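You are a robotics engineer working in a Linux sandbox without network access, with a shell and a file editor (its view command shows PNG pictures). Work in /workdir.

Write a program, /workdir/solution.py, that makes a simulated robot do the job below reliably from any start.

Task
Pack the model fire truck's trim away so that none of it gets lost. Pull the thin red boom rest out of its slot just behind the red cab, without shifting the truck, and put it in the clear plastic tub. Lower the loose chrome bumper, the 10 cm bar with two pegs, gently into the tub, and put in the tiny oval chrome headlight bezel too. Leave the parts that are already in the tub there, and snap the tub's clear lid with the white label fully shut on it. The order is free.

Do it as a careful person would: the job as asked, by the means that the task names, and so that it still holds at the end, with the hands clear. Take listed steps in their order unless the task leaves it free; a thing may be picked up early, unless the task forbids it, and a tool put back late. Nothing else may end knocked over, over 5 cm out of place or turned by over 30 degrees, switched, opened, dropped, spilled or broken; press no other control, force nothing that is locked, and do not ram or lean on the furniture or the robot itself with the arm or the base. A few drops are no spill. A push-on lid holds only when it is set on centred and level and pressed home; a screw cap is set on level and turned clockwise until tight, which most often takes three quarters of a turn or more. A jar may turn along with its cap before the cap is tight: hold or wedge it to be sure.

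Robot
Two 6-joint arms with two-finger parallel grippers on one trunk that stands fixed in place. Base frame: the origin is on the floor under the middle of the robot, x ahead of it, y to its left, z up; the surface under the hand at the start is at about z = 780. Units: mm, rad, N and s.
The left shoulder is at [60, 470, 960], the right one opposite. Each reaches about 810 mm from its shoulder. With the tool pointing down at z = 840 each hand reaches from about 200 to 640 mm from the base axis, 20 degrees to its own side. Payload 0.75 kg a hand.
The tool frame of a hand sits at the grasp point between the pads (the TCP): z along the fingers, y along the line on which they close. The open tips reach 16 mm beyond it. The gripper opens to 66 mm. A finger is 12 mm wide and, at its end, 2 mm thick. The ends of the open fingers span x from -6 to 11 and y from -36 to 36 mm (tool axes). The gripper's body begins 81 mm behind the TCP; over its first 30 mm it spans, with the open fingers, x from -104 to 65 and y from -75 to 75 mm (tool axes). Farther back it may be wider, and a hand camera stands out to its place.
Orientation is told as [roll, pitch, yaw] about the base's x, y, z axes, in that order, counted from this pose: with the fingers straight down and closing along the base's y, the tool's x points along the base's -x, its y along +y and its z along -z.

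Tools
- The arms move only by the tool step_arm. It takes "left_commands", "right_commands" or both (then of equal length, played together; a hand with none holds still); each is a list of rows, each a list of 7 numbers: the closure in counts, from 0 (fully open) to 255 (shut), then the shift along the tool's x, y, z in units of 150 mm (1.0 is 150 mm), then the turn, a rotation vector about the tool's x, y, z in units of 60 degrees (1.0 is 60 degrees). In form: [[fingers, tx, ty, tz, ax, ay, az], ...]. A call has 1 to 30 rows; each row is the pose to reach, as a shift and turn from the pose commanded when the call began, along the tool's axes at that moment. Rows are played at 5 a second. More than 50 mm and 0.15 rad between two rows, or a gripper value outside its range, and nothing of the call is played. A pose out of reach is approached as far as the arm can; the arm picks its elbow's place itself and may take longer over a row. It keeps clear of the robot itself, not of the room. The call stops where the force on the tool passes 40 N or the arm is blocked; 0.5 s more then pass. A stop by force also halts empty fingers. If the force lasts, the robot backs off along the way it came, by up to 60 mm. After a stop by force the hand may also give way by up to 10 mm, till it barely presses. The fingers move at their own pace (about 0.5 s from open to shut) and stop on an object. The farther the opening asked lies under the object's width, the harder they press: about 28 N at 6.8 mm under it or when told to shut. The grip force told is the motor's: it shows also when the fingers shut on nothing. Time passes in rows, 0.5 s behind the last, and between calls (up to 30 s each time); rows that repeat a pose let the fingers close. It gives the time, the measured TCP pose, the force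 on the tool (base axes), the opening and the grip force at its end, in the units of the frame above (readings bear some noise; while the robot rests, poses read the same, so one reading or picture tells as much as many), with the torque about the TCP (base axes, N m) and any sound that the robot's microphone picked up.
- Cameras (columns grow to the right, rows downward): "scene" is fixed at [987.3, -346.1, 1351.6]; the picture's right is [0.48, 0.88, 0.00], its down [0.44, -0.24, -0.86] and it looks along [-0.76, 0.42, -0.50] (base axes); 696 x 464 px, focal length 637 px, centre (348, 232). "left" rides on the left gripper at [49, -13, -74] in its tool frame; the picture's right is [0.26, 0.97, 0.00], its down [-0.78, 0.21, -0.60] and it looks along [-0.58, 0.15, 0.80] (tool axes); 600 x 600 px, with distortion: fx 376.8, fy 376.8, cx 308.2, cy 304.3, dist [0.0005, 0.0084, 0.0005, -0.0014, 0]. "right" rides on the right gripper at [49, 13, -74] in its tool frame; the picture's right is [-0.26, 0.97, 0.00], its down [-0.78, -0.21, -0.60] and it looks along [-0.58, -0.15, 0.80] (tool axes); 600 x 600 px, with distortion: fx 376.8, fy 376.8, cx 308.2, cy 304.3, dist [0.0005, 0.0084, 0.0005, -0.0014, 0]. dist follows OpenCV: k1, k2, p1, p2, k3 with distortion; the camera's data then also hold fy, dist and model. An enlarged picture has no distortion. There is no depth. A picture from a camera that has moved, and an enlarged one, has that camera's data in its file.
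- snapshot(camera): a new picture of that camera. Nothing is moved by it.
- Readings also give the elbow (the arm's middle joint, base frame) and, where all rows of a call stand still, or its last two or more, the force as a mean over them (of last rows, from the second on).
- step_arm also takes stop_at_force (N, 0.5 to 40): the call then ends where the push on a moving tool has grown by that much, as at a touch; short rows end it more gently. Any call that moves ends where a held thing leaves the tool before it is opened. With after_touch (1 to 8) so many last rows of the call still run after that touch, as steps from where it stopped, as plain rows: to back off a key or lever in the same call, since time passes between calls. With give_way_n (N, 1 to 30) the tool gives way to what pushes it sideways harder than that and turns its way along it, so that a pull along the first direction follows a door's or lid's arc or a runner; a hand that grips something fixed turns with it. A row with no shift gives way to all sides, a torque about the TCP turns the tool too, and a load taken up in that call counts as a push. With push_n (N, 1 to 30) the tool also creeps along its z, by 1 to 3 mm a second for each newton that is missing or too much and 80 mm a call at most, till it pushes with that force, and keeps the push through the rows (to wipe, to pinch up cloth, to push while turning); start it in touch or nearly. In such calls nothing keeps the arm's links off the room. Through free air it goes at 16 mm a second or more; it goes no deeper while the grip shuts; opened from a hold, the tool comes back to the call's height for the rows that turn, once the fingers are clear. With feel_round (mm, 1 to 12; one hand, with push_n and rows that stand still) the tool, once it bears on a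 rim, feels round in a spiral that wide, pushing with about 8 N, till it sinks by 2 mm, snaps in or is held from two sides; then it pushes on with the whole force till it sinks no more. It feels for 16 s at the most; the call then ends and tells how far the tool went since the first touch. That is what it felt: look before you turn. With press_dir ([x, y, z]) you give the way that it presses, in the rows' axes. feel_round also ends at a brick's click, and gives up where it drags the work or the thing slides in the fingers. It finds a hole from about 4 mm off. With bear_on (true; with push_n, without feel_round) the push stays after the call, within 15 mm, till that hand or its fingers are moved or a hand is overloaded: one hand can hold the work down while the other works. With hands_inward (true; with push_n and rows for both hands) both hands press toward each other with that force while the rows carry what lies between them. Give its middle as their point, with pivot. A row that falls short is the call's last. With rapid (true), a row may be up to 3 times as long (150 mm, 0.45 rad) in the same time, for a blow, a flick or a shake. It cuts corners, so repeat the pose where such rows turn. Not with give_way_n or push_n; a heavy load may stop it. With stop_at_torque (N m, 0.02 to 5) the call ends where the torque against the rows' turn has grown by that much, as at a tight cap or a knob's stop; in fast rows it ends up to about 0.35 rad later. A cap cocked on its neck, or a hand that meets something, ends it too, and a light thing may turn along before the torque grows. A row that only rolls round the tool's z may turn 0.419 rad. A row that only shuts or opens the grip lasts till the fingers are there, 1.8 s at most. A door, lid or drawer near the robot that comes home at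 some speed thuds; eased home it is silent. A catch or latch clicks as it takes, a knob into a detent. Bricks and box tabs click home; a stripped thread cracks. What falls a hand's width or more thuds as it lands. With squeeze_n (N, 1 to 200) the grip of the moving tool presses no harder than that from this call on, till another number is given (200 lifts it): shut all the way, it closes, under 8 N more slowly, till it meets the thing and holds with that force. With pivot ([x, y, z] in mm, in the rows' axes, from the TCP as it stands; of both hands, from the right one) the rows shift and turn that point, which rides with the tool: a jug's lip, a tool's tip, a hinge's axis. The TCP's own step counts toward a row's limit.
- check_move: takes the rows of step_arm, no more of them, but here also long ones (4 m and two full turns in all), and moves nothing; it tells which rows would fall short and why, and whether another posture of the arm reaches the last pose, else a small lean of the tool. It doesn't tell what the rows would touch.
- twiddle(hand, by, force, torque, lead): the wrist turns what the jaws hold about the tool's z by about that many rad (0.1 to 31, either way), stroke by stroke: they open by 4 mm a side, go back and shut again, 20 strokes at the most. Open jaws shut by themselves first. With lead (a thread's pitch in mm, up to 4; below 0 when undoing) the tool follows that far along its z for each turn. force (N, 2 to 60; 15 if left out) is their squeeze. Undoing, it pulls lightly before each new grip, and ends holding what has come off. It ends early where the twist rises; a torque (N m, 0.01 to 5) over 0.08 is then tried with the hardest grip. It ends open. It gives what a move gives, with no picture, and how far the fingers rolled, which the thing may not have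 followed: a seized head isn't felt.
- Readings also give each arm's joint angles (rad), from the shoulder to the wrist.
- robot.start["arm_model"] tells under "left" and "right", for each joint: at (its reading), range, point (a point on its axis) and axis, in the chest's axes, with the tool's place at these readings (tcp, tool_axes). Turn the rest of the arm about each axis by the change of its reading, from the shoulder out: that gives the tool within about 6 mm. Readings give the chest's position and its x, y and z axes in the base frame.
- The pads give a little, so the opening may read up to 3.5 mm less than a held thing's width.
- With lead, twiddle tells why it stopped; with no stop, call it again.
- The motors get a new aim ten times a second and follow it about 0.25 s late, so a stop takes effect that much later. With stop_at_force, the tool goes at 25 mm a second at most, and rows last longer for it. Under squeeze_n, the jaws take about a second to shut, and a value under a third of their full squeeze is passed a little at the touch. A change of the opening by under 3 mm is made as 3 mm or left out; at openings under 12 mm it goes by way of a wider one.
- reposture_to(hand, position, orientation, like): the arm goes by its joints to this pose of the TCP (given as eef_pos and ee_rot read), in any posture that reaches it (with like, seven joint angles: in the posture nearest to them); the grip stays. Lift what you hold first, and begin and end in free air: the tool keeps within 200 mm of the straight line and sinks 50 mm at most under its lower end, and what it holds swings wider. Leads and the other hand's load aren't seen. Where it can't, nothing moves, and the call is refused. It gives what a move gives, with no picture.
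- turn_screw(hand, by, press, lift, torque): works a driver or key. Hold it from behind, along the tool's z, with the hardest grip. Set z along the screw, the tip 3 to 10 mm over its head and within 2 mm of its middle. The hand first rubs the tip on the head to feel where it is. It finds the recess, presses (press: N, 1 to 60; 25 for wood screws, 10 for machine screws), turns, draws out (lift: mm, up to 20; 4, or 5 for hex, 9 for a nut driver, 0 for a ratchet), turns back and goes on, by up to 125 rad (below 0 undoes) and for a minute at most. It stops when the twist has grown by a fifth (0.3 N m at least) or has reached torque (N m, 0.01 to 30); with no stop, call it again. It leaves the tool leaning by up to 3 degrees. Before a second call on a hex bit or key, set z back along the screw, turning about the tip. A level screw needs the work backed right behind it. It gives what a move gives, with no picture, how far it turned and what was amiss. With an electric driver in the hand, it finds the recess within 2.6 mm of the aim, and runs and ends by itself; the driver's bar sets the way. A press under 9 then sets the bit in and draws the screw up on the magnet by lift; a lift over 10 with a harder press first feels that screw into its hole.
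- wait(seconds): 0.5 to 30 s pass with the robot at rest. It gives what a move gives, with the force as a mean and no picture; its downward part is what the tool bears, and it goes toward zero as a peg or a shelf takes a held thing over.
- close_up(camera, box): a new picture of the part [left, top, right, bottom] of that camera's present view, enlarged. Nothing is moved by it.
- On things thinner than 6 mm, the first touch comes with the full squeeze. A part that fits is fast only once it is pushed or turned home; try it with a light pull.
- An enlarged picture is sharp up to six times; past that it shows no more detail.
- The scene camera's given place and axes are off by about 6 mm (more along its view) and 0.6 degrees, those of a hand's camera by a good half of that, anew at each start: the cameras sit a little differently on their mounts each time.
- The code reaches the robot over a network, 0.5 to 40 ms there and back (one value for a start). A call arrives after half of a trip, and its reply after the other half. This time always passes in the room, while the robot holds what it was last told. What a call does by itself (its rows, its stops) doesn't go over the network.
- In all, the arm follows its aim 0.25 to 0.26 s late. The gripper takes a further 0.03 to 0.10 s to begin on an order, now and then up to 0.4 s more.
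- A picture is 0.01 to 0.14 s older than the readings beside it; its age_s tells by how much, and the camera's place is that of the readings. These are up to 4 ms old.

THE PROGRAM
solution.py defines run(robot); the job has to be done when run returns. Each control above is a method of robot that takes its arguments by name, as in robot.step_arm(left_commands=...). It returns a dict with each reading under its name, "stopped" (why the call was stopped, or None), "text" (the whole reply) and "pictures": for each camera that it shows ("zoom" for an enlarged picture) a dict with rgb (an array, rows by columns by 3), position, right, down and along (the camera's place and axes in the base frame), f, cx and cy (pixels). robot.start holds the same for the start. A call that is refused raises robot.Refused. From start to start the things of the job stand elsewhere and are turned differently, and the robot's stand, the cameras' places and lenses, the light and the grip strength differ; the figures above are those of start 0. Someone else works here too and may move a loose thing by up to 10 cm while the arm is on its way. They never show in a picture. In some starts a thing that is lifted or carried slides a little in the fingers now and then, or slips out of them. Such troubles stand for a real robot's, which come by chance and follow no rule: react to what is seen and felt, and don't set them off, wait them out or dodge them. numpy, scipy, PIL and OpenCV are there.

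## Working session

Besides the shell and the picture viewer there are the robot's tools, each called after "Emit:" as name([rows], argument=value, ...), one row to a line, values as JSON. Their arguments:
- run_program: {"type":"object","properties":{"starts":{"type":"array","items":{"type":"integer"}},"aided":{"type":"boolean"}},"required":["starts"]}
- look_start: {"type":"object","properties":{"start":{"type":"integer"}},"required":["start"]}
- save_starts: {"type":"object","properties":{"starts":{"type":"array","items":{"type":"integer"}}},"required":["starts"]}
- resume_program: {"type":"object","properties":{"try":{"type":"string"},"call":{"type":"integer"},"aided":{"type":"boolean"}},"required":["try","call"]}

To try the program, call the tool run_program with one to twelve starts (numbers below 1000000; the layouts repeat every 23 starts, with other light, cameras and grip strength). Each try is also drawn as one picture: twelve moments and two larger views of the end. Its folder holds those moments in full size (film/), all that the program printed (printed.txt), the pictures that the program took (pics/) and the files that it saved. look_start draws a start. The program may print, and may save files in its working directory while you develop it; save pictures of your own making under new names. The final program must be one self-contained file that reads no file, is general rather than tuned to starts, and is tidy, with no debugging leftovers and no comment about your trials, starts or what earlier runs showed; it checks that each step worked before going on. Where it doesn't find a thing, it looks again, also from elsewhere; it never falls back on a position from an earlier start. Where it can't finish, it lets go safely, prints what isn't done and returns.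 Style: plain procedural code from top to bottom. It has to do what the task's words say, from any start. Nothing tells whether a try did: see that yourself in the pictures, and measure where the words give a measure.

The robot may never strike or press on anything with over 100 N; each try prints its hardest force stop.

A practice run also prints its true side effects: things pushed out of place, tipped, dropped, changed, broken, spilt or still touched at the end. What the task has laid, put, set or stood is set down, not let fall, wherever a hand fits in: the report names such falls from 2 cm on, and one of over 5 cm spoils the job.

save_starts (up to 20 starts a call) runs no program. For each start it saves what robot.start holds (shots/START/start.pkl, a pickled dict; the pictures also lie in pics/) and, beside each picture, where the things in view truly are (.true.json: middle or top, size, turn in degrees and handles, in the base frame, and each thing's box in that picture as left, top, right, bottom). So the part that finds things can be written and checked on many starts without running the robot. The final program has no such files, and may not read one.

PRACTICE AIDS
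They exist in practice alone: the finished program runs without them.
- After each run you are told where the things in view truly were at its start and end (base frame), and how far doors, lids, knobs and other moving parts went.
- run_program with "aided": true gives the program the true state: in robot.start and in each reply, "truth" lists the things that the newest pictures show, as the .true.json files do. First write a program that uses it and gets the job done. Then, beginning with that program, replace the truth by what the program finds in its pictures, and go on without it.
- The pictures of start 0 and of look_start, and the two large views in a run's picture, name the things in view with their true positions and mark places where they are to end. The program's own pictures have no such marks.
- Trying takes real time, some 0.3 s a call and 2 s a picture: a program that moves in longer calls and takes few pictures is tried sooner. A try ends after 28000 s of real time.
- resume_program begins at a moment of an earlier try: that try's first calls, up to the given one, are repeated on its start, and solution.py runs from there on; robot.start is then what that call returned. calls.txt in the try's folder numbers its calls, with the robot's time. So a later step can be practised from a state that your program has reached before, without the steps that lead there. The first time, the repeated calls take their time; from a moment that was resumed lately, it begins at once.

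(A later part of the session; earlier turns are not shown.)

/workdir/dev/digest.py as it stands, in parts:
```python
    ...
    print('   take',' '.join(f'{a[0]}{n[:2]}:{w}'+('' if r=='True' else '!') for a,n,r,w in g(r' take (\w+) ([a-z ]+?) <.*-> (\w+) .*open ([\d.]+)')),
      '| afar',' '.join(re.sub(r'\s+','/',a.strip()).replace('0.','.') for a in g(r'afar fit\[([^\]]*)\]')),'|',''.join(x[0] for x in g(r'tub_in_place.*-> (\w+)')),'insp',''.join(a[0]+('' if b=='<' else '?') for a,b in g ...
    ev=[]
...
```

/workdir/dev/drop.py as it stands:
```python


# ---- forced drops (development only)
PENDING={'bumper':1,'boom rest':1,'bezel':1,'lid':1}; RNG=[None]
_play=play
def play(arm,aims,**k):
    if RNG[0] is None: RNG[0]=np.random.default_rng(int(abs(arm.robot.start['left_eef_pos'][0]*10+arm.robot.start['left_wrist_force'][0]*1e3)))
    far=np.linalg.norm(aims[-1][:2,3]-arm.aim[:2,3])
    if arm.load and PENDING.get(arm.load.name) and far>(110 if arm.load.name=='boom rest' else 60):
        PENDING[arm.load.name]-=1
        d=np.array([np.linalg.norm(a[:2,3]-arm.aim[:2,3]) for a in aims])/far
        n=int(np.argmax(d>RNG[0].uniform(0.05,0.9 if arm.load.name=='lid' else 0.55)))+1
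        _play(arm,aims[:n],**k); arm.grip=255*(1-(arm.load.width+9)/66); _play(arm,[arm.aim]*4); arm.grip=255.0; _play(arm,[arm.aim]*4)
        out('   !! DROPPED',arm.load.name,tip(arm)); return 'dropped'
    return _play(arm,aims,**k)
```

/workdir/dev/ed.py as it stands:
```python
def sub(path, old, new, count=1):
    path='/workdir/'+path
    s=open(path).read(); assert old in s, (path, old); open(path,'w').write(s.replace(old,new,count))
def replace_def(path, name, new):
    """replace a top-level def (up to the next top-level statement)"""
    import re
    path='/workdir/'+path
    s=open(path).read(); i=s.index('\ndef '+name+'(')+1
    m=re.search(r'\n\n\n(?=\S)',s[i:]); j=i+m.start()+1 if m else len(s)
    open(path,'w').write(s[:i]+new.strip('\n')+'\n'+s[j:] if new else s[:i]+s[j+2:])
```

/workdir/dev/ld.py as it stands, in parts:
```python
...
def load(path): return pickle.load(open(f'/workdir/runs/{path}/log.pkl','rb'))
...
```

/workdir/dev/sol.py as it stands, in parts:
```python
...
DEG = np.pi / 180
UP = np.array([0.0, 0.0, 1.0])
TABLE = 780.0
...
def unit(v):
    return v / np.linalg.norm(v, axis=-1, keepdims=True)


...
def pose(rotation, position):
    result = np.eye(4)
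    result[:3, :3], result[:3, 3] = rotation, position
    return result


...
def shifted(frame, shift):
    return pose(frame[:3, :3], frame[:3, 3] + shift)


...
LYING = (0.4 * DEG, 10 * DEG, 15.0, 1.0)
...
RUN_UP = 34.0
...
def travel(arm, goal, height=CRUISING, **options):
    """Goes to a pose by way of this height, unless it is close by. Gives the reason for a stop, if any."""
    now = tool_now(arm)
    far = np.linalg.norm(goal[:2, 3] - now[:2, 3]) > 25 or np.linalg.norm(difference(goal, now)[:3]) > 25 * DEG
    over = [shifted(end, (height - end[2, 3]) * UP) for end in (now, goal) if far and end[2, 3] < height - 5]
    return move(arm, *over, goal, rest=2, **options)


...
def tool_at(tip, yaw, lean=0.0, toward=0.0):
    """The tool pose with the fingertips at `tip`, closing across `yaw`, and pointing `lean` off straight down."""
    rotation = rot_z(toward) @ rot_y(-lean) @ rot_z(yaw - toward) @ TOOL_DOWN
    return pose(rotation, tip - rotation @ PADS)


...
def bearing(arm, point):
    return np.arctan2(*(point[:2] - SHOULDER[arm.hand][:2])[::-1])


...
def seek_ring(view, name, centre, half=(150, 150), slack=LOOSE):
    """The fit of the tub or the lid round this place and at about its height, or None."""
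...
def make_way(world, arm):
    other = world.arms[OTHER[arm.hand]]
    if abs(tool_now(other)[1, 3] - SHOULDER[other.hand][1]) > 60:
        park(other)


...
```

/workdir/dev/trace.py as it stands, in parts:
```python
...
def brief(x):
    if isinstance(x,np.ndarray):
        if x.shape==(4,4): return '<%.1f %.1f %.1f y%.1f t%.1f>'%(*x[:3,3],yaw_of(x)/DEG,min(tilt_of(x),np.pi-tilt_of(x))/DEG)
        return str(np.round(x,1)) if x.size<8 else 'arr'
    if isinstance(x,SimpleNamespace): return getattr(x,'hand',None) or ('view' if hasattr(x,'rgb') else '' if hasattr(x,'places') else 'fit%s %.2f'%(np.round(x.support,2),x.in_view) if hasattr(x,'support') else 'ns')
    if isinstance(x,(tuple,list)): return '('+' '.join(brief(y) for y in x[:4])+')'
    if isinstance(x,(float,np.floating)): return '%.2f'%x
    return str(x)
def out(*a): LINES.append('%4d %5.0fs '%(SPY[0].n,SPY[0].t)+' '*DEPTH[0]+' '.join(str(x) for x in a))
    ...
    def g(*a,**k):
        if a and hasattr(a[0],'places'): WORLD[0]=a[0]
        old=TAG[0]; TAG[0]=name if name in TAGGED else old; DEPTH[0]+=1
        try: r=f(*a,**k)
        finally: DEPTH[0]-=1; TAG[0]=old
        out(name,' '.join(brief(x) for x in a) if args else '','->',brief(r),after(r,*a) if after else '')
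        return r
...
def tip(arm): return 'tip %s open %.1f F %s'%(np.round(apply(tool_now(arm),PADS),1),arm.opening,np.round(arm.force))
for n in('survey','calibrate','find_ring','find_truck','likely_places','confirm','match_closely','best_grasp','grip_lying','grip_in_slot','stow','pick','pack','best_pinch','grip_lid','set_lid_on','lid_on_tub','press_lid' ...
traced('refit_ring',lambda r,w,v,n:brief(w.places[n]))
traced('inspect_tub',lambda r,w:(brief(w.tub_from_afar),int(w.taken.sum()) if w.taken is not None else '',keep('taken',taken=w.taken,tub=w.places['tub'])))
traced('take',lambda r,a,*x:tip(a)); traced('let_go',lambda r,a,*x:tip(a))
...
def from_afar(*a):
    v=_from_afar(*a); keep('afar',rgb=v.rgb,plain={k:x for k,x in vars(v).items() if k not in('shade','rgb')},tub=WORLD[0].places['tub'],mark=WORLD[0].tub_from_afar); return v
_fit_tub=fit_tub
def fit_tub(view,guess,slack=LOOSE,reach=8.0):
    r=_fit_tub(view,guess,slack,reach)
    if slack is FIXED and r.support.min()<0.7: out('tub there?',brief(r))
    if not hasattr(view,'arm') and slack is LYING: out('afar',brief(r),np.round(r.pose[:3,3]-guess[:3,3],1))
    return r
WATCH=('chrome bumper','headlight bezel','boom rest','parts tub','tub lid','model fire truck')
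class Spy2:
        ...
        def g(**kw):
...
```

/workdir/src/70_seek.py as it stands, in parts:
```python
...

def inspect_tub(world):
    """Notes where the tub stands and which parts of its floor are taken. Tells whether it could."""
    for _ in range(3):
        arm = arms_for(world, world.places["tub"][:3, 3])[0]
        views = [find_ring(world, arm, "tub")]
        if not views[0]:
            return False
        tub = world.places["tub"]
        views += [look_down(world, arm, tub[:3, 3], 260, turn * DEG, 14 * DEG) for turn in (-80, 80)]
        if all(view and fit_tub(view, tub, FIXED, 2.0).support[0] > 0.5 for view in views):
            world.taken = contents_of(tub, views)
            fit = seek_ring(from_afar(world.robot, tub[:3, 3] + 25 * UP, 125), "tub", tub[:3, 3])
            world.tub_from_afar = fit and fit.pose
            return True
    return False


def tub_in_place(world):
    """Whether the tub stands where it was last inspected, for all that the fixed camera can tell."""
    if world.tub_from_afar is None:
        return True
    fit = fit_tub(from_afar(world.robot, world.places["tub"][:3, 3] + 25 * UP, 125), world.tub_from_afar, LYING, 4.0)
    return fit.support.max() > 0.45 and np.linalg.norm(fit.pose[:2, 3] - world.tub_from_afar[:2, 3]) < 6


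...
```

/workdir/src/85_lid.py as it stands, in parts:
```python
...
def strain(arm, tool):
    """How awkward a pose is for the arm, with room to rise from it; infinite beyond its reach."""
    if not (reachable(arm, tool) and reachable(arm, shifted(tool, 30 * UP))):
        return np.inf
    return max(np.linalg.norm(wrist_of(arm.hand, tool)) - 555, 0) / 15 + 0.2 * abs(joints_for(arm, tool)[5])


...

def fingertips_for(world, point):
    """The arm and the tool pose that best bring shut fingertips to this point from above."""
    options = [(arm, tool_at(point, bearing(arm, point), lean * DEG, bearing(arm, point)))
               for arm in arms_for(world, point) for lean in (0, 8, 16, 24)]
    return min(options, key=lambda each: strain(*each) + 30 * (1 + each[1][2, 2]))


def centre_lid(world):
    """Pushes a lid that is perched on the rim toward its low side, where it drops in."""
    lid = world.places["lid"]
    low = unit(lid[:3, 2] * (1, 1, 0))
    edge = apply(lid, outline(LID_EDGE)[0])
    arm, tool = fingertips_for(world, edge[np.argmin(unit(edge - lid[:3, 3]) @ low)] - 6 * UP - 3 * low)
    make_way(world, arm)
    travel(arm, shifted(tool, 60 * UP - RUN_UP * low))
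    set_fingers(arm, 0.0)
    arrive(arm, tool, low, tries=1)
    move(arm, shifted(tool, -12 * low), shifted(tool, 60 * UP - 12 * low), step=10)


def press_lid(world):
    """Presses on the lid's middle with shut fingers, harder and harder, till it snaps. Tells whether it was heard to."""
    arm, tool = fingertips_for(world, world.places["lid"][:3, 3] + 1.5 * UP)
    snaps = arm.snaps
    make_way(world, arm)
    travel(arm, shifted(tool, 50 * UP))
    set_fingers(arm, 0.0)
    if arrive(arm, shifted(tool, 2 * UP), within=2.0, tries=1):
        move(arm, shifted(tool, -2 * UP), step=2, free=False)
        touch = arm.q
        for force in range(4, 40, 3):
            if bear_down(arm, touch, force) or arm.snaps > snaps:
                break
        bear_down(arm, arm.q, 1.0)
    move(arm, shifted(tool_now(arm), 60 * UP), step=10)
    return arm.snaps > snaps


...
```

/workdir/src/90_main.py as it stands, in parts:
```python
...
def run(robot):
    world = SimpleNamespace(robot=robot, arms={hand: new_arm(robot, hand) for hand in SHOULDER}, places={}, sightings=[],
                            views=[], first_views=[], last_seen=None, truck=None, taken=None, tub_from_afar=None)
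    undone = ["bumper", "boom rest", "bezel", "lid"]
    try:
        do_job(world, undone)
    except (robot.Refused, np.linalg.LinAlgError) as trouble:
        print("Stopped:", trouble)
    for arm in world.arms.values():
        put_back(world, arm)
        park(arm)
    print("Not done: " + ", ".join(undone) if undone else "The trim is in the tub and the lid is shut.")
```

View /workdir/dev/m1.png

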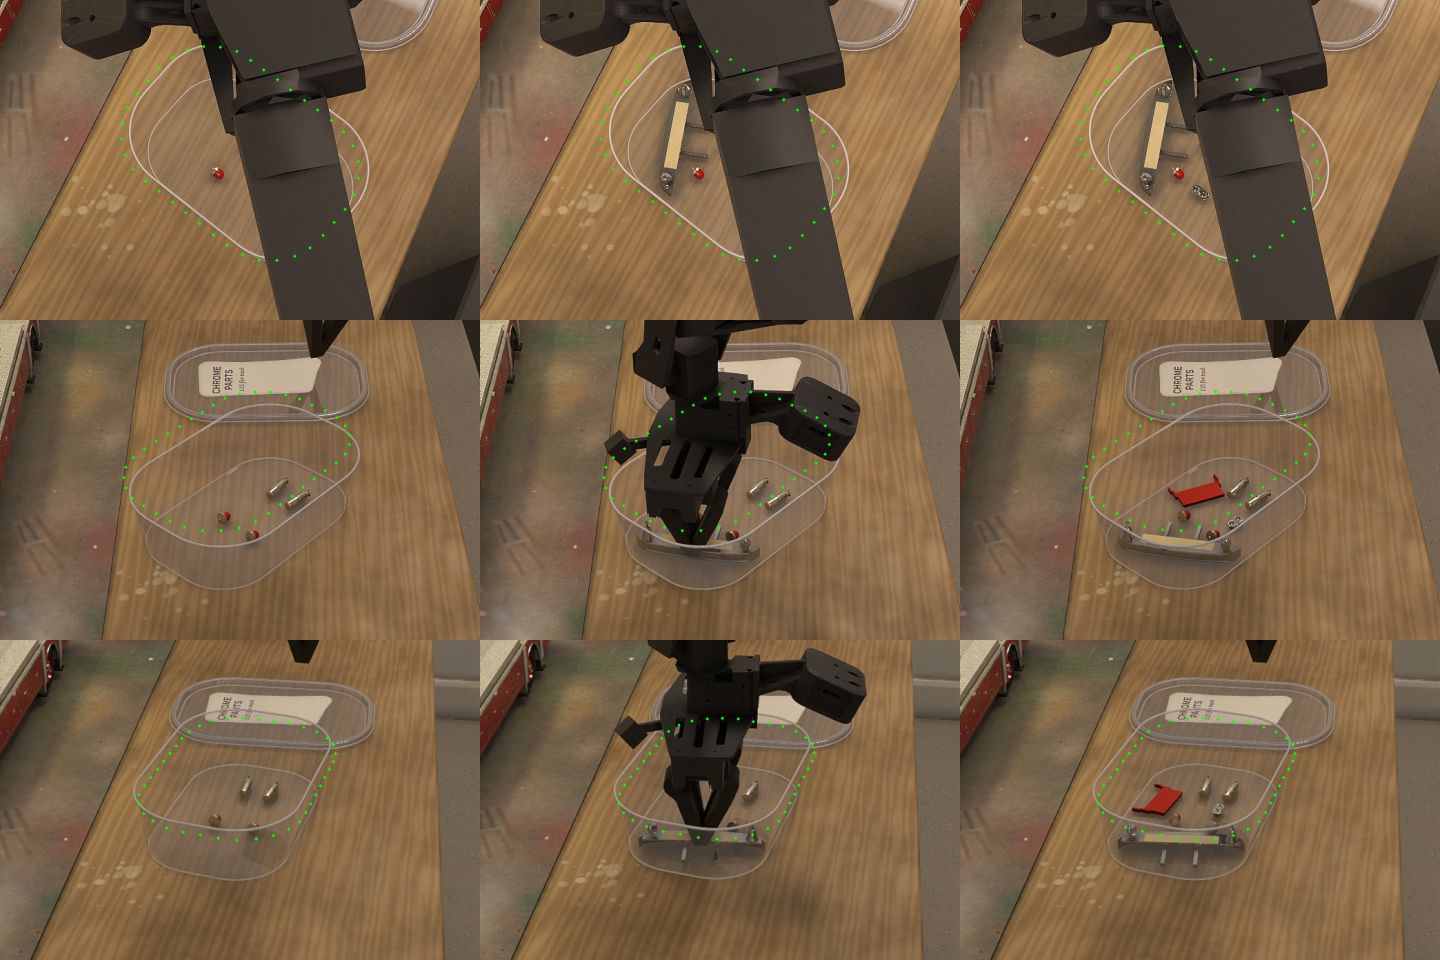

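```bash
cd /workdir; cat > dev/t32.py <<'EOF'
from ld import *
import sys
for run in sys.argv[1:]:
    L=load(run)
    A=[e for e in L if e['tag']=='afar']
    o=[]
    for e in A:
        v=SimpleNamespace(**e['plain']); v.rgb=e['rgb']; v.shade=v.rgb.astype(np.float32)
        t=time.time(); f=seek_ring(v,'tub',e['tub'][:3,3]); t=time.time()-t
        if f:
            c=v.camera[:3,3]; p=f.pose[:3,3]+25*UP; p=c+(p-c)*(TABLE+25-c[2])/(p[2]-c[2])
            o.append('%.1f,%.1f(%.1f)'%(*(p-e['tub'][:3,3])[:2],f.support.min()))
        else: o.append('--')
    print(run,' '.join(o),'%.1fs'%t)
EOF
cd dev; python3 t32.py 027_start6 027_start7 027_start8 027_start9 027_start10 027_start11; grep -h "TRUTH chrome" ../runs/027_start{8,10,11}/trace.txt | head -20; grep -h "likely_places" ../runs/027_start{8,10,11}/trace.txt | cut -c1-200 | head
```

```text
027_start6 -5.5,18.0(1.0) -- -5.5,17.9(0.6) -5.6,18.2(0.9) -5.6,18.2(0.9) -5.6,18.2(0.9) -5.4,18.1(1.0) -5.4,18.1(1.0) -- -5.4,17.9(1.0) 0.2s
027_start7 -4.2,9.9(0.9) -4.2,9.9(0.9) -4.1,10.0(0.9) -4.1,9.9(0.9) -4.1,9.9(1.0) -4.1,9.9(0.8) -4.2,9.9(0.9) -4.2,9.8(0.7) -4.1,10.0(0.7) -4.1,9.7(0.9) 0.2s
027_start8 -9.7,-0.3(1.0) -10.3,-0.5(1.0) -10.3,-0.6(0.7) -9.8,-0.4(1.0) -9.8,-0.4(0.9) -9.8,-0.5(0.8) -9.8,-0.3(1.0) -9.8,-0.4(1.0) -9.8,-0.4(0.7) -9.7,-0.4(1.0) 0.2s
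027_start9 -- -- -- -- 0.2s
027_start10 -12.3,4.1(0.8) -12.4,4.2(0.6) -12.3,4.2(0.7) -12.7,4.0(0.7) -12.7,4.0(0.7) -12.6,4.0(0.7) -12.4,4.0(0.7) -12.4,4.0(0.7) -- -12.6,4.1(0.8) 0.2s
027_start11 5.6,-14.1(0.8) -- 5.1,-14.0(0.7) 5.7,-14.0(0.8) 5.7,-14.0(0.8) 5.6,-13.8(0.7) 5.6,-14.0(0.8) -- 5.6,-13.9(0.7) 5.6,-14.1(0.8) 0.2s
  53   125s       TRUTH chrome bumper [334.0, 228.0, 792.0] 33.0 0
  81   179s       TRUTH chrome bumper [336.0, 227.0, 803.0] 33.0 0
  88   190s       TRUTH chrome bumper [377.0, 22.0, 795.0] 34.0 0
 163   322s       TRUTH chrome bumper [376.0, 24.0, 794.0] 35.0 0
 214   412s       TRUTH chrome bumper [374.0, 20.0, 794.0] 35.0 0
 235   453s       TRUTH chrome bumper [369.0, 25.0, 794.0] 35.0 0
  63   125s       TRUTH chrome bumper [333.0, 38.0, 792.0] -143.0 0
  86   175s       TRUTH chrome bumper [333.0, 38.0, 799.0] -143.0 0
  94   188s       TRUTH chrome bumper [381.0, -209.0, 797.0] -101.0 6
 102   202s       TRUTH chrome bumper [382.0, -208.0, 794.0] -101.0 0
 258   470s       TRUTH chrome bumper [380.0, -209.0, 794.0] -101.0 0
  53   119s       TRUTH chrome bumper [382.0, 318.0, 792.0] -98.0 0
  54   119s        TRUTH chrome bumper [380.0, 332.0, 792.0] -98.0 0
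  81   165s       TRUTH chrome bumper [381.0, 332.0, 803.0] -97.0 0
  89   181s       TRUTH chrome bumper [394.0, 84.0, 795.0] 94.0 4
 199   385s      TRUTH chrome bumper [394.0, 86.0, 794.0] 94.0 0
  51   109s   likely_places  (view view view view) bumper -> (<337.5 291.7 780.0 y-57.6 t0.0>) 
  67   145s   likely_places  (view view view view) bumper -> (<334.5 219.2 780.0 y-57.6 t0.0>) 
 134   268s   likely_places  (view view view view) bezel -> (<295.0 119.8 780.0 y30.0 t0.0> <320.0 331.7 780.0 y30.0 t0.0> <558.0 -406.9 780.0 y0.0 t0.0>) 
  46    85s   likely_places  (view view view view) bumper -> (<399.0 20.9 780.0 y124.5 t0.0> <226.5 66.9 780.0 y-84.3 t0.0>) 
  71   143s   likely_places  (view) bumper -> (<345.0 45.0 780.0 y124.5 t0.0>) 
 144   279s   likely_places  (view view view view) bezel -> (<289.0 71.4 780.0 y120.0 t0.0> <230.0 41.4 780.0 y90.0 t0.0> <418.0 -17.3 780.0 y30.0 t0.0>) 
  51   108s   likely_places  (view view view view) bumper -> (<390.0 249.9 780.0 y169.0 t0.0>) 
  67   138s   likely_places  (view view view view) bumper -> (<378.0 341.7 780.0 y169.0 t0.0>) 
 138   279s   likely_places  (view view view view) bezel -> (<317.0 297.2 780.0 y30.0 t0.0> <434.0 235.9 780.0 y60.0 t0.0> <544.0 -405.8 780.0 y0.0 t0.0>) 
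```

```bash
cd /workdir; cat > /tmp/e1.py <<'EOF'
import sys; sys.path.insert(0,'dev')
from ed import *
sub('src/70_seek.py','''            fit = seek_ring(from_afar(world.robot, tub[:3, 3] + 25 * UP, 125), "tub", tub[:3, 3])
            world.tub_from_afar = fit and fit.pose
''','''            off = tub_off_from_afar(world)
            world.afar_error = world.afar_error if off is None else off
''')
replace_def('src/70_seek.py','tub_in_place','''def tub_in_place(world):
    """Whether the tub stands where it was last inspected, for all that the fixed camera can tell."""
    off = tub_off_from_afar(world)
    if off is None:
        return True
    return np.linalg.norm(off) < 35 if world.afar_error is None else np.linalg.norm(off - world.afar_error) < 6
''')
sub('src/70_seek.py','''def inspect_tub(world):''','''def tub_off_from_afar(world):
    """How far from its noted place the fixed camera sees the tub; None if it doesn't, as with an arm in the way."""
    place = world.places["tub"][:3, 3]
    view = from_afar(world.robot, place + 25 * UP, 140)
    fit = seek_ring(view, "tub", place)
    if not fit:
        return None
    eye, sight = view.camera[:3, 3], fit.pose[:3, 3] - view.camera[:3, 3]
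    return eye + sight * (TABLE - eye[2]) / sight[2] - place


def inspect_tub(world):''')
sub('src/90_main.py','tub_from_afar=None','afar_error=None')
replace_def('src/85_lid.py','fingertips_for','''def fingertips_for(world, point, run_up):
    """The arm and the tool pose that best bring shut fingertips to this point, from one that lies `run_up` off it."""
    options = [(arm, tool_at(point, bearing(arm, point), lean * DEG, bearing(arm, point)))
               for arm in arms_for(world, point) for lean in (0, 8, 16, 24, 32)]
    return min(options, key=lambda each: max(strain(*each), strain(each[0], shifted(each[1], run_up))) + 30 * each[1][2, 2])
''')
sub('src/85_lid.py','''    arm, tool = fingertips_for(world, edge[np.argmin(unit(edge - lid[:3, 3]) @ low)] - 6 * UP - 3 * low)
    make_way(world, arm)
    travel(arm, shifted(tool, 60 * UP - RUN_UP * low))
''','''    run_up = 60 * UP - RUN_UP * low
    arm, tool = fingertips_for(world, edge[np.argmin(unit(edge - lid[:3, 3]) @ low)] - 6 * UP - 3 * low, run_up)
    make_way(world, arm)
    travel(arm, shifted(tool, run_up))
''')
sub('src/85_lid.py','''world.places["lid"][:3, 3] + 1.5 * UP)''','''world.places["lid"][:3, 3] + 1.5 * UP, 30 * UP)''')
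sub('dev/trace.py','brief(w.tub_from_afar)','brief(w.afar_error)')
sub('dev/trace.py','mark=WORLD[0].tub_from_afar','mark=WORLD[0].afar_error')
sub('dev/trace.py',"""    if not hasattr(view,'arm') and slack is LYING: out('afar',brief(r),np.round(r.pose[:3,3]-guess[:3,3],1))\n""","")
sub('dev/trace.py',"'tub_in_place','shut_tub'","'tub_in_place','tub_off_from_afar','shut_tub'")
sub('dev/digest.py',"""' '.join(re.sub(r'\\s+','/',a.strip()).replace('0.','.') for a in g(r'afar fit\\[([^\\]]*)\\]'))""","""''.join('-' if a=='None' else '+' for a in g(r'tub_off_from_afar +-> (\\S+)'))""")
sub('dev/digest.py',"""''.join(a[0]+('' if b=='<' else '?') for a,b in g(r'inspect_tub  -> (\\w+) \\(.(.)'))""","""''.join(a[0] for a in g(r'inspect_tub  -> (\\w+)'))""")
EOF
python3 /tmp/e1.py && dev/build.sh trace.py drop.py && grep -n "def sub" -A8 dev/ed.py
```

```text
1743 solution.py
1:def sub(path, old, new, count=1):
2-    path='/workdir/'+path
3-    s=open(path).read(); assert old in s, (path, old); open(path,'w').write(s.replace(old,new,count))
4-def replace_def(path, name, new):
5-    """replace a top-level def (up to the next top-level statement)"""
6-    import re
7-    path='/workdir/'+path
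8-    s=open(path).read(); i=s.index('\ndef '+name+'(')+1
9-    m=re.search(r'\n\n\n(?=\S)',s[i:]); j=i+m.start()+1 if m else len(s)
```

Emit:
run_program(starts=[12,13,14,15], aided=true)

```text
start 12: the program ran to its end; ended at 556 s after 292 calls; force stops 0; side effects: none; picture: runs/028_start12/film.png
truly, at the start (base frame, mm): boom rest middle [638.0, 53.0, 854.0], turned -89.0 degrees; parts tub middle [390.0, 19.0, 805.0], turned 73.0 degrees; chrome bumper middle [376.0, 303.0, 792.0], turned -88.0 degrees; headlight bezel middle [354.0, 183.0, 782.0], turned -139.0 degrees; tub lid middle [380.0, -150.0, 783.0], turned -90.0 degrees; roof beacon middle [368.0, 5.0, 786.0], turned 69.0 degrees; model extinguisher middle [425.0, -9.0, 785.0], turned 69.0 degrees; roof beacon middle [379.0, 35.0, 786.0], turned 69.0 degrees; model extinguisher middle [432.0, 12.0, 785.0], turned 79.0 degrees; rear left wheel middle [608.0, -175.0, 804.0], turned to -0.0 degrees (shut 0.0, open 360.0); model fire truck middle [640.0, -49.0, 824.0], turned -89.0 degrees; magnifier head middle [652.0, 268.0, 1254.0], turned to -0.0 degrees (shut -15.0, open 60.0); front left wheel middle [595.0, 104.0, 804.0], turned to -0.0 degrees (shut 0.0, open 360.0); truck cab middle [637.0, 128.0, 841.0], turned -89.0 degrees
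truly, at the end (base frame, mm): boom rest middle [414.0, 51.0, 783.0], turned -106.0 degrees; parts tub middle [387.0, 19.0, 805.0], turned 73.0 degrees; chrome bumper middle [339.0, 43.0, 794.0], turned 134.0 degrees; headlight bezel middle [390.0, 3.0, 783.0], turned -2.0 degrees; wax tin middle [555.0, -480.0, 787.0], turned -90.0 degrees; cement brush middle [545.0, -661.0, 783.0], turned -92.0 degrees; dusting brush middle [507.0, -684.0, 785.0], turned -89.0 degrees; wide paint brush middle [580.0, -662.0, 784.0], turned -86.0 degrees; fine paint brush middle [612.0, -661.0, 783.0], turned -89.0 degrees; mixing cup middle [670.0, -570.0, 801.0], turned -90.0 degrees; magnifier head middle [652.0, 268.0, 1254.0], turned to -0.0 degrees (shut -15.0, open 60.0)
truly, parts that move: rear left wheel turns from 0 (shut) to 360 (open) degrees: -0 at the start, -9.1 to -0 on the way, -9.1 at the end; magnifier head turns from -15 (shut) to 60 (open) degrees: -0 at the start, -0 to -0 on the way, -0 at the end; front left wheel turns from 0 (shut) to 360 (open) degrees: -0 at the start, -9.2 to 1 on the way, -9.2 at the end; clothes peg leg turns from 0 (shut) to 14 (open) degrees: -0 at the start, -0 to -0 on the way, -0 at the end; clothes peg leg turns from 0 (shut) to 14 (open) degrees: -0 at the start, -0 to -0 on the way, -0 at the end; clothes peg leg turns from 0 (shut) to 14 (open) degrees: -0 at the start, -0 to -0 on the way, -0 at the end; clothes peg leg turns from 0 (shut) to 14 (open) degrees: -0 at the start, -0 to -0 on the way, -0 at the end; front right wheel turns from 0 (shut) to 360 (open) degrees: -0 at the start, -9.1 to -0 on the way, -9.1 at the end
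The trim is in the tub and the lid is shut.
  67   146s      !! DROPPED bumper tip [370.  245.6 847.1] open 0.0 F [ 2. -2.  0.]
 162   319s      !! DROPPED bezel tip [361.7 164.9 845.4] open 0.0 F [ 3. -4.  2.]
 222   425s      !! DROPPED lid tip [ 375.4 -100.8  852.7] open 0.0 F [ 9. 10.  1.]
 285   539s        !! stopped None ['heard: snap']

start 13: the program ran to its end; ended at 555 s after 297 calls; force stops 0; side effects: none; picture: runs/028_start13/film.png
truly, at the start (base frame, mm): boom rest middle [638.0, 53.0, 854.0], turned -89.0 degrees; parts tub middle [364.0, 29.0, 805.0], turned -2.0 degrees; chrome bumper middle [331.0, 303.0, 792.0], turned 5.0 degrees; headlight bezel middle [246.0, 59.0, 782.0], turned -100.0 degrees; roof beacon middle [345.0, 47.0, 786.0], turned -6.0 degrees; roof beacon middle [377.0, 43.0, 786.0], turned -6.0 degrees; model extinguisher middle [346.0, -12.0, 785.0], turned -6.0 degrees; model extinguisher middle [368.0, -14.0, 785.0], turned 4.0 degrees; tub lid middle [380.0, -150.0, 783.0], turned -90.0 degrees; front left wheel middle [595.0, 104.0, 804.0], turned to -0.0 degrees (shut 0.0, open 360.0); truck cab middle [637.0, 128.0, 841.0], turned -89.0 degrees; model fire truck middle [640.0, -49.0, 824.0], turned -89.0 degrees; rear left wheel middle [608.0, -175.0, 804.0], turned to -0.0 degrees (shut 0.0, open 360.0)
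truly, at the end (base frame, mm): boom rest middle [397.0, 9.0, 783.0], turned -178.0 degrees; parts tub middle [365.0, 29.0, 805.0], turned -2.0 degrees; chrome bumper middle [361.0, 66.0, 794.0], turned -62.0 degrees; headlight bezel middle [341.0, 22.0, 783.0], turned -77.0 degrees; clothes peg leg middle [521.0, 590.0, 790.0], turned to -0.0 degrees (shut 0.0, open 14.0); wax tin middle [555.0, -480.0, 787.0], turned -90.0 degrees; clothes peg middle [520.0, 585.0, 784.0], turned -95.0 degrees; clothes peg leg middle [550.0, 590.0, 790.0], turned to -0.0 degrees (shut 0.0, open 14.0); clothes peg middle [550.0, 585.0, 784.0], turned -87.0 degrees; clothes peg leg middle [579.0, 590.0, 790.0], turned to -0.0 degrees (shut 0.0, open 14.0); clothes peg middle [580.0, 585.0, 784.0], turned -79.0 degrees; cement brush middle [545.0, -661.0, 783.0], turned -92.0 degrees; dusting brush middle [507.0, -684.0, 785.0], turned -89.0 degrees; wide paint brush middle [580.0, -662.0, 784.0], turned -86.0 degrees; fine paint brush middle [612.0, -661.0, 783.0], turned -89.0 degrees; mixing cup middle [670.0, -570.0, 801.0], turned -90.0 degrees
truly, parts that move: front left wheel turns from 0 (shut) to 360 (open) degrees: -0 at the start, -0 to 5.6 on the way, 5.6 at the end; rear left wheel turns from 0 (shut) to 360 (open) degrees: -0 at the start, -0 to 5.6 on the way, 5.6 at the end; clothes peg leg turns from 0 (shut) to 14 (open) degrees: -0 at the start, -0 to -0 on the way, -0 at the end; clothes peg leg turns from 0 (shut) to 14 (open) degrees: -0 at the start, -0 to -0 on the way, -0 at the end; clothes peg leg turns from 0 (shut) to 14 (open) degrees: -0 at the start, -0 to -0 on the way, -0 at the end
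The trim is in the tub and the lid is shut.
  69   146s      !! DROPPED bumper tip [337.6 246.  851.1] open 0.0 F [-10.   7.   0.]
 165   328s      !! DROPPED bezel tip [280.6  43.6 845.4] open 0.0 F [-6. 10. -1.]
 216   407s      !! stopped stopped in row 4 (right hand): the held thing left the tool; the commanded pose is now the measured one []
 241   454s      !! DROPPED lid tip [ 365.6 -138.5  853.2] open 0.0 F [ -9. -11.   0.]
 290   538s        !! stopped None ['heard: snap']

start 14: the program ran to its end; ended at 534 s after 291 calls; force stops 0; side effects: none; picture: runs/028_start14/film.png
truly, at the start (base frame, mm): boom rest middle [638.0, 53.0, 854.0], turned -89.0 degrees; parts tub middle [372.0, 47.0, 805.0], turned -140.0 degrees; chrome bumper middle [450.0, 289.0, 792.0], turned -30.0 degrees; headlight bezel middle [300.0, 299.0, 782.0], turned 7.0 degrees; tub lid middle [380.0, -150.0, 783.0], turned -90.0 degrees; roof beacon middle [372.0, 28.0, 786.0], turned -144.0 degrees; roof beacon middle [398.0, 47.0, 786.0], turned -144.0 degrees; model extinguisher middle [340.0, 76.0, 785.0], turned -134.0 degrees; model extinguisher middle [358.0, 89.0, 785.0], turned -144.0 degrees; magnifier head middle [652.0, 268.0, 1254.0], turned to -0.0 degrees (shut -15.0, open 60.0); rear left wheel middle [608.0, -175.0, 804.0], turned to -0.0 degrees (shut 0.0, open 360.0); model fire truck middle [640.0, -49.0, 824.0], turned -89.0 degrees; front left wheel middle [595.0, 104.0, 804.0], turned to -0.0 degrees (shut 0.0, open 360.0); truck cab middle [637.0, 128.0, 841.0], turned -89.0 degrees
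truly, at the end (base frame, mm): boom rest middle [338.0, 32.0, 783.0], turned -166.0 degrees; parts tub middle [372.0, 45.0, 805.0], turned -139.0 degrees; chrome bumper middle [413.0, 7.0, 794.0], turned -34.0 degrees; headlight bezel middle [384.0, 66.0, 783.0], turned -49.0 degrees; wax tin middle [555.0, -480.0, 787.0], turned -90.0 degrees; cement brush middle [545.0, -661.0, 783.0], turned -92.0 degrees; dusting brush middle [507.0, -684.0, 785.0], turned -89.0 degrees; wide paint brush middle [580.0, -662.0, 784.0], turned -86.0 degrees; fine paint brush middle [612.0, -661.0, 783.0], turned -89.0 degrees; mixing cup middle [670.0, -570.0, 801.0], turned -90.0 degrees; model extinguisher middle [358.0, 88.0, 785.0], turned -143.0 degrees; magnifier head middle [652.0, 268.0, 1254.0], turned to -0.0 degrees (shut -15.0, open 60.0)
truly, parts that move: magnifier head turns from -15 (shut) to 60 (open) degrees: -0 at the start, -0 to -0 on the way, -0 at the end; rear left wheel turns from 0 (shut) to 360 (open) degrees: -0 at the start, -7.4 to -0 on the way, -7.4 at the end; front left wheel turns from 0 (shut) to 360 (open) degrees: -0 at the start, -7.4 to 0.4 on the way, -7.4 at the end; clothes peg leg turns from 0 (shut) to 14 (open) degrees: -0 at the start, -0 to -0 on the way, -0 at the end; clothes peg leg turns from 0 (shut) to 14 (open) degrees: -0 at the start, -0 to -0 on the way, -0 at the end; clothes peg leg turns from 0 (shut) to 14 (open) degrees: -0 at the start, -0 to -0 on the way, -0 at the end; clothes peg leg turns from 0 (shut) to 14 (open) degrees: -0 at the start, -0 to -0 on the way, -0 at the end
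The trim is in the tub and the lid is shut.
  71   146s      !! DROPPED bumper tip [439.6 263.7 847.4] open 0.0 F [ 0.  0. -0.]
 168   325s      !! DROPPED bezel tip [353.2 171.2 845.4] open 0.0 F [1. 0. 1.]
 224   414s      !! DROPPED lid tip [342.6 -33.6 853. ] open 0.0 F [-4. -8.  2.]
 284   517s        !! stopped None ['heard: snap']

start 15: the program ran to its end; ended at 1816 s after 877 calls; force stops 0; side effects: brush dust was pushed out of place; parts tub was pushed out of place; brush dust was dropped, not set down; picture: runs/028_start15/film.png
truly, at the start (base frame, mm): boom rest middle [638.0, 103.0, 854.0], turned -89.0 degrees; parts tub middle [380.0, 80.0, 805.0], turned -90.0 degrees; chrome bumper middle [430.0, 211.0, 792.0], turned 122.0 degrees; headlight bezel middle [354.0, 263.0, 782.0], turned -174.0 degrees; tub lid middle [380.0, -100.0, 783.0], turned -90.0 degrees; model extinguisher middle [337.0, 75.0, 785.0], turned -84.0 degrees; model extinguisher middle [339.0, 97.0, 785.0], turned -94.0 degrees; roof beacon middle [395.0, 68.0, 786.0], turned -94.0 degrees; roof beacon middle [397.0, 100.0, 786.0], turned -94.0 degrees; magnifier head middle [652.0, 318.0, 1254.0], turned to -0.0 degrees (shut -15.0, open 60.0); truck cab middle [637.0, 178.0, 841.0], turned -89.0 degrees; front left wheel middle [595.0, 154.0, 804.0], turned to -0.0 degrees (shut 0.0, open 360.0); rear left wheel middle [608.0, -125.0, 804.0], turned to -0.0 degrees (shut 0.0, open 360.0); model fire truck middle [640.0, 1.0, 824.0], turned -89.0 degrees
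truly, at the end (base frame, mm): boom rest middle [379.0, 34.0, 783.0], turned 158.0 degrees; parts tub middle [334.0, 49.0, 805.0], turned -98.0 degrees; chrome bumper middle [409.0, 135.0, 792.0], turned 84.0 degrees; headlight bezel middle [309.0, 26.0, 783.0], turned 82.0 degrees; wax tin middle [555.0, -430.0, 787.0], turned -90.0 degrees; cement brush middle [545.0, -611.0, 783.0], turned -92.0 degrees; wide paint brush middle [580.0, -612.0, 784.0], turned -86.0 degrees; fine paint brush middle [612.0, -611.0, 783.0], turned -89.0 degrees; mixing cup middle [670.0, -520.0, 801.0], turned -90.0 degrees; dusting brush middle [346.0, -132.0, 789.0], turned 13.0 degrees; magnifier head middle [652.0, 318.0, 1254.0], turned to -0.0 degrees (shut -15.0, open 60.0); mixing cup middle [695.0, -590.0, 801.0], turned -90.0 degrees; truck cab middle [637.0, 180.0, 841.0], turned -89.0 degrees
truly, parts that move: magnifier head turns from -15 (shut) to 60 (open) degrees: -0 at the start, -0 to -0 on the way, -0 at the end; front left wheel turns from 0 (shut) to 360 (open) degrees: -0 at the start, -5.6 to 3 on the way, -5.6 at the end; rear left wheel turns from 0 (shut) to 360 (open) degrees: -0 at the start, -5.6 to -0 on the way, -5.6 at the end; clothes peg leg turns from 0 (shut) to 14 (open) degrees: -0 at the start, -0 to -0 on the way, -0 at the end; clothes peg leg turns from 0 (shut) to 14 (open) degrees: -0 at the start, -0 to -0 on the way, -0 at the end; clothes peg leg turns from 0 (shut) to 14 (open) degrees: -0 at the start, -0 to -0 on the way, -0 at the end; front right wheel turns from 0 (shut) to 360 (open) degrees: -0 at the start, -5.6 to -0 on the way, -5.6 at the end
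Not done: lid
  69   144s      !! DROPPED bumper tip [433.  191.5 850.5] open 0.0 F [-9.  8.  2.]
 213   575s       !! stopped None ['heard: thud']
 281   750s       !! stopped None ['heard: thud']
 371   939s       !! stopped None ['heard: thud']
 442  1090s       !! stopped None ['heard: thud']
 546  1303s      !! DROPPED bezel tip [347.1 223.6 844.8] open 0.0 F [-10.   9.   1.]
 591  1378s      !! stopped None ['heard: thud']
 609  1407s      !! DROPPED lid tip [ 363.8 -126.3  851.7] open 0.0 F [-2. -1. -0.]
```

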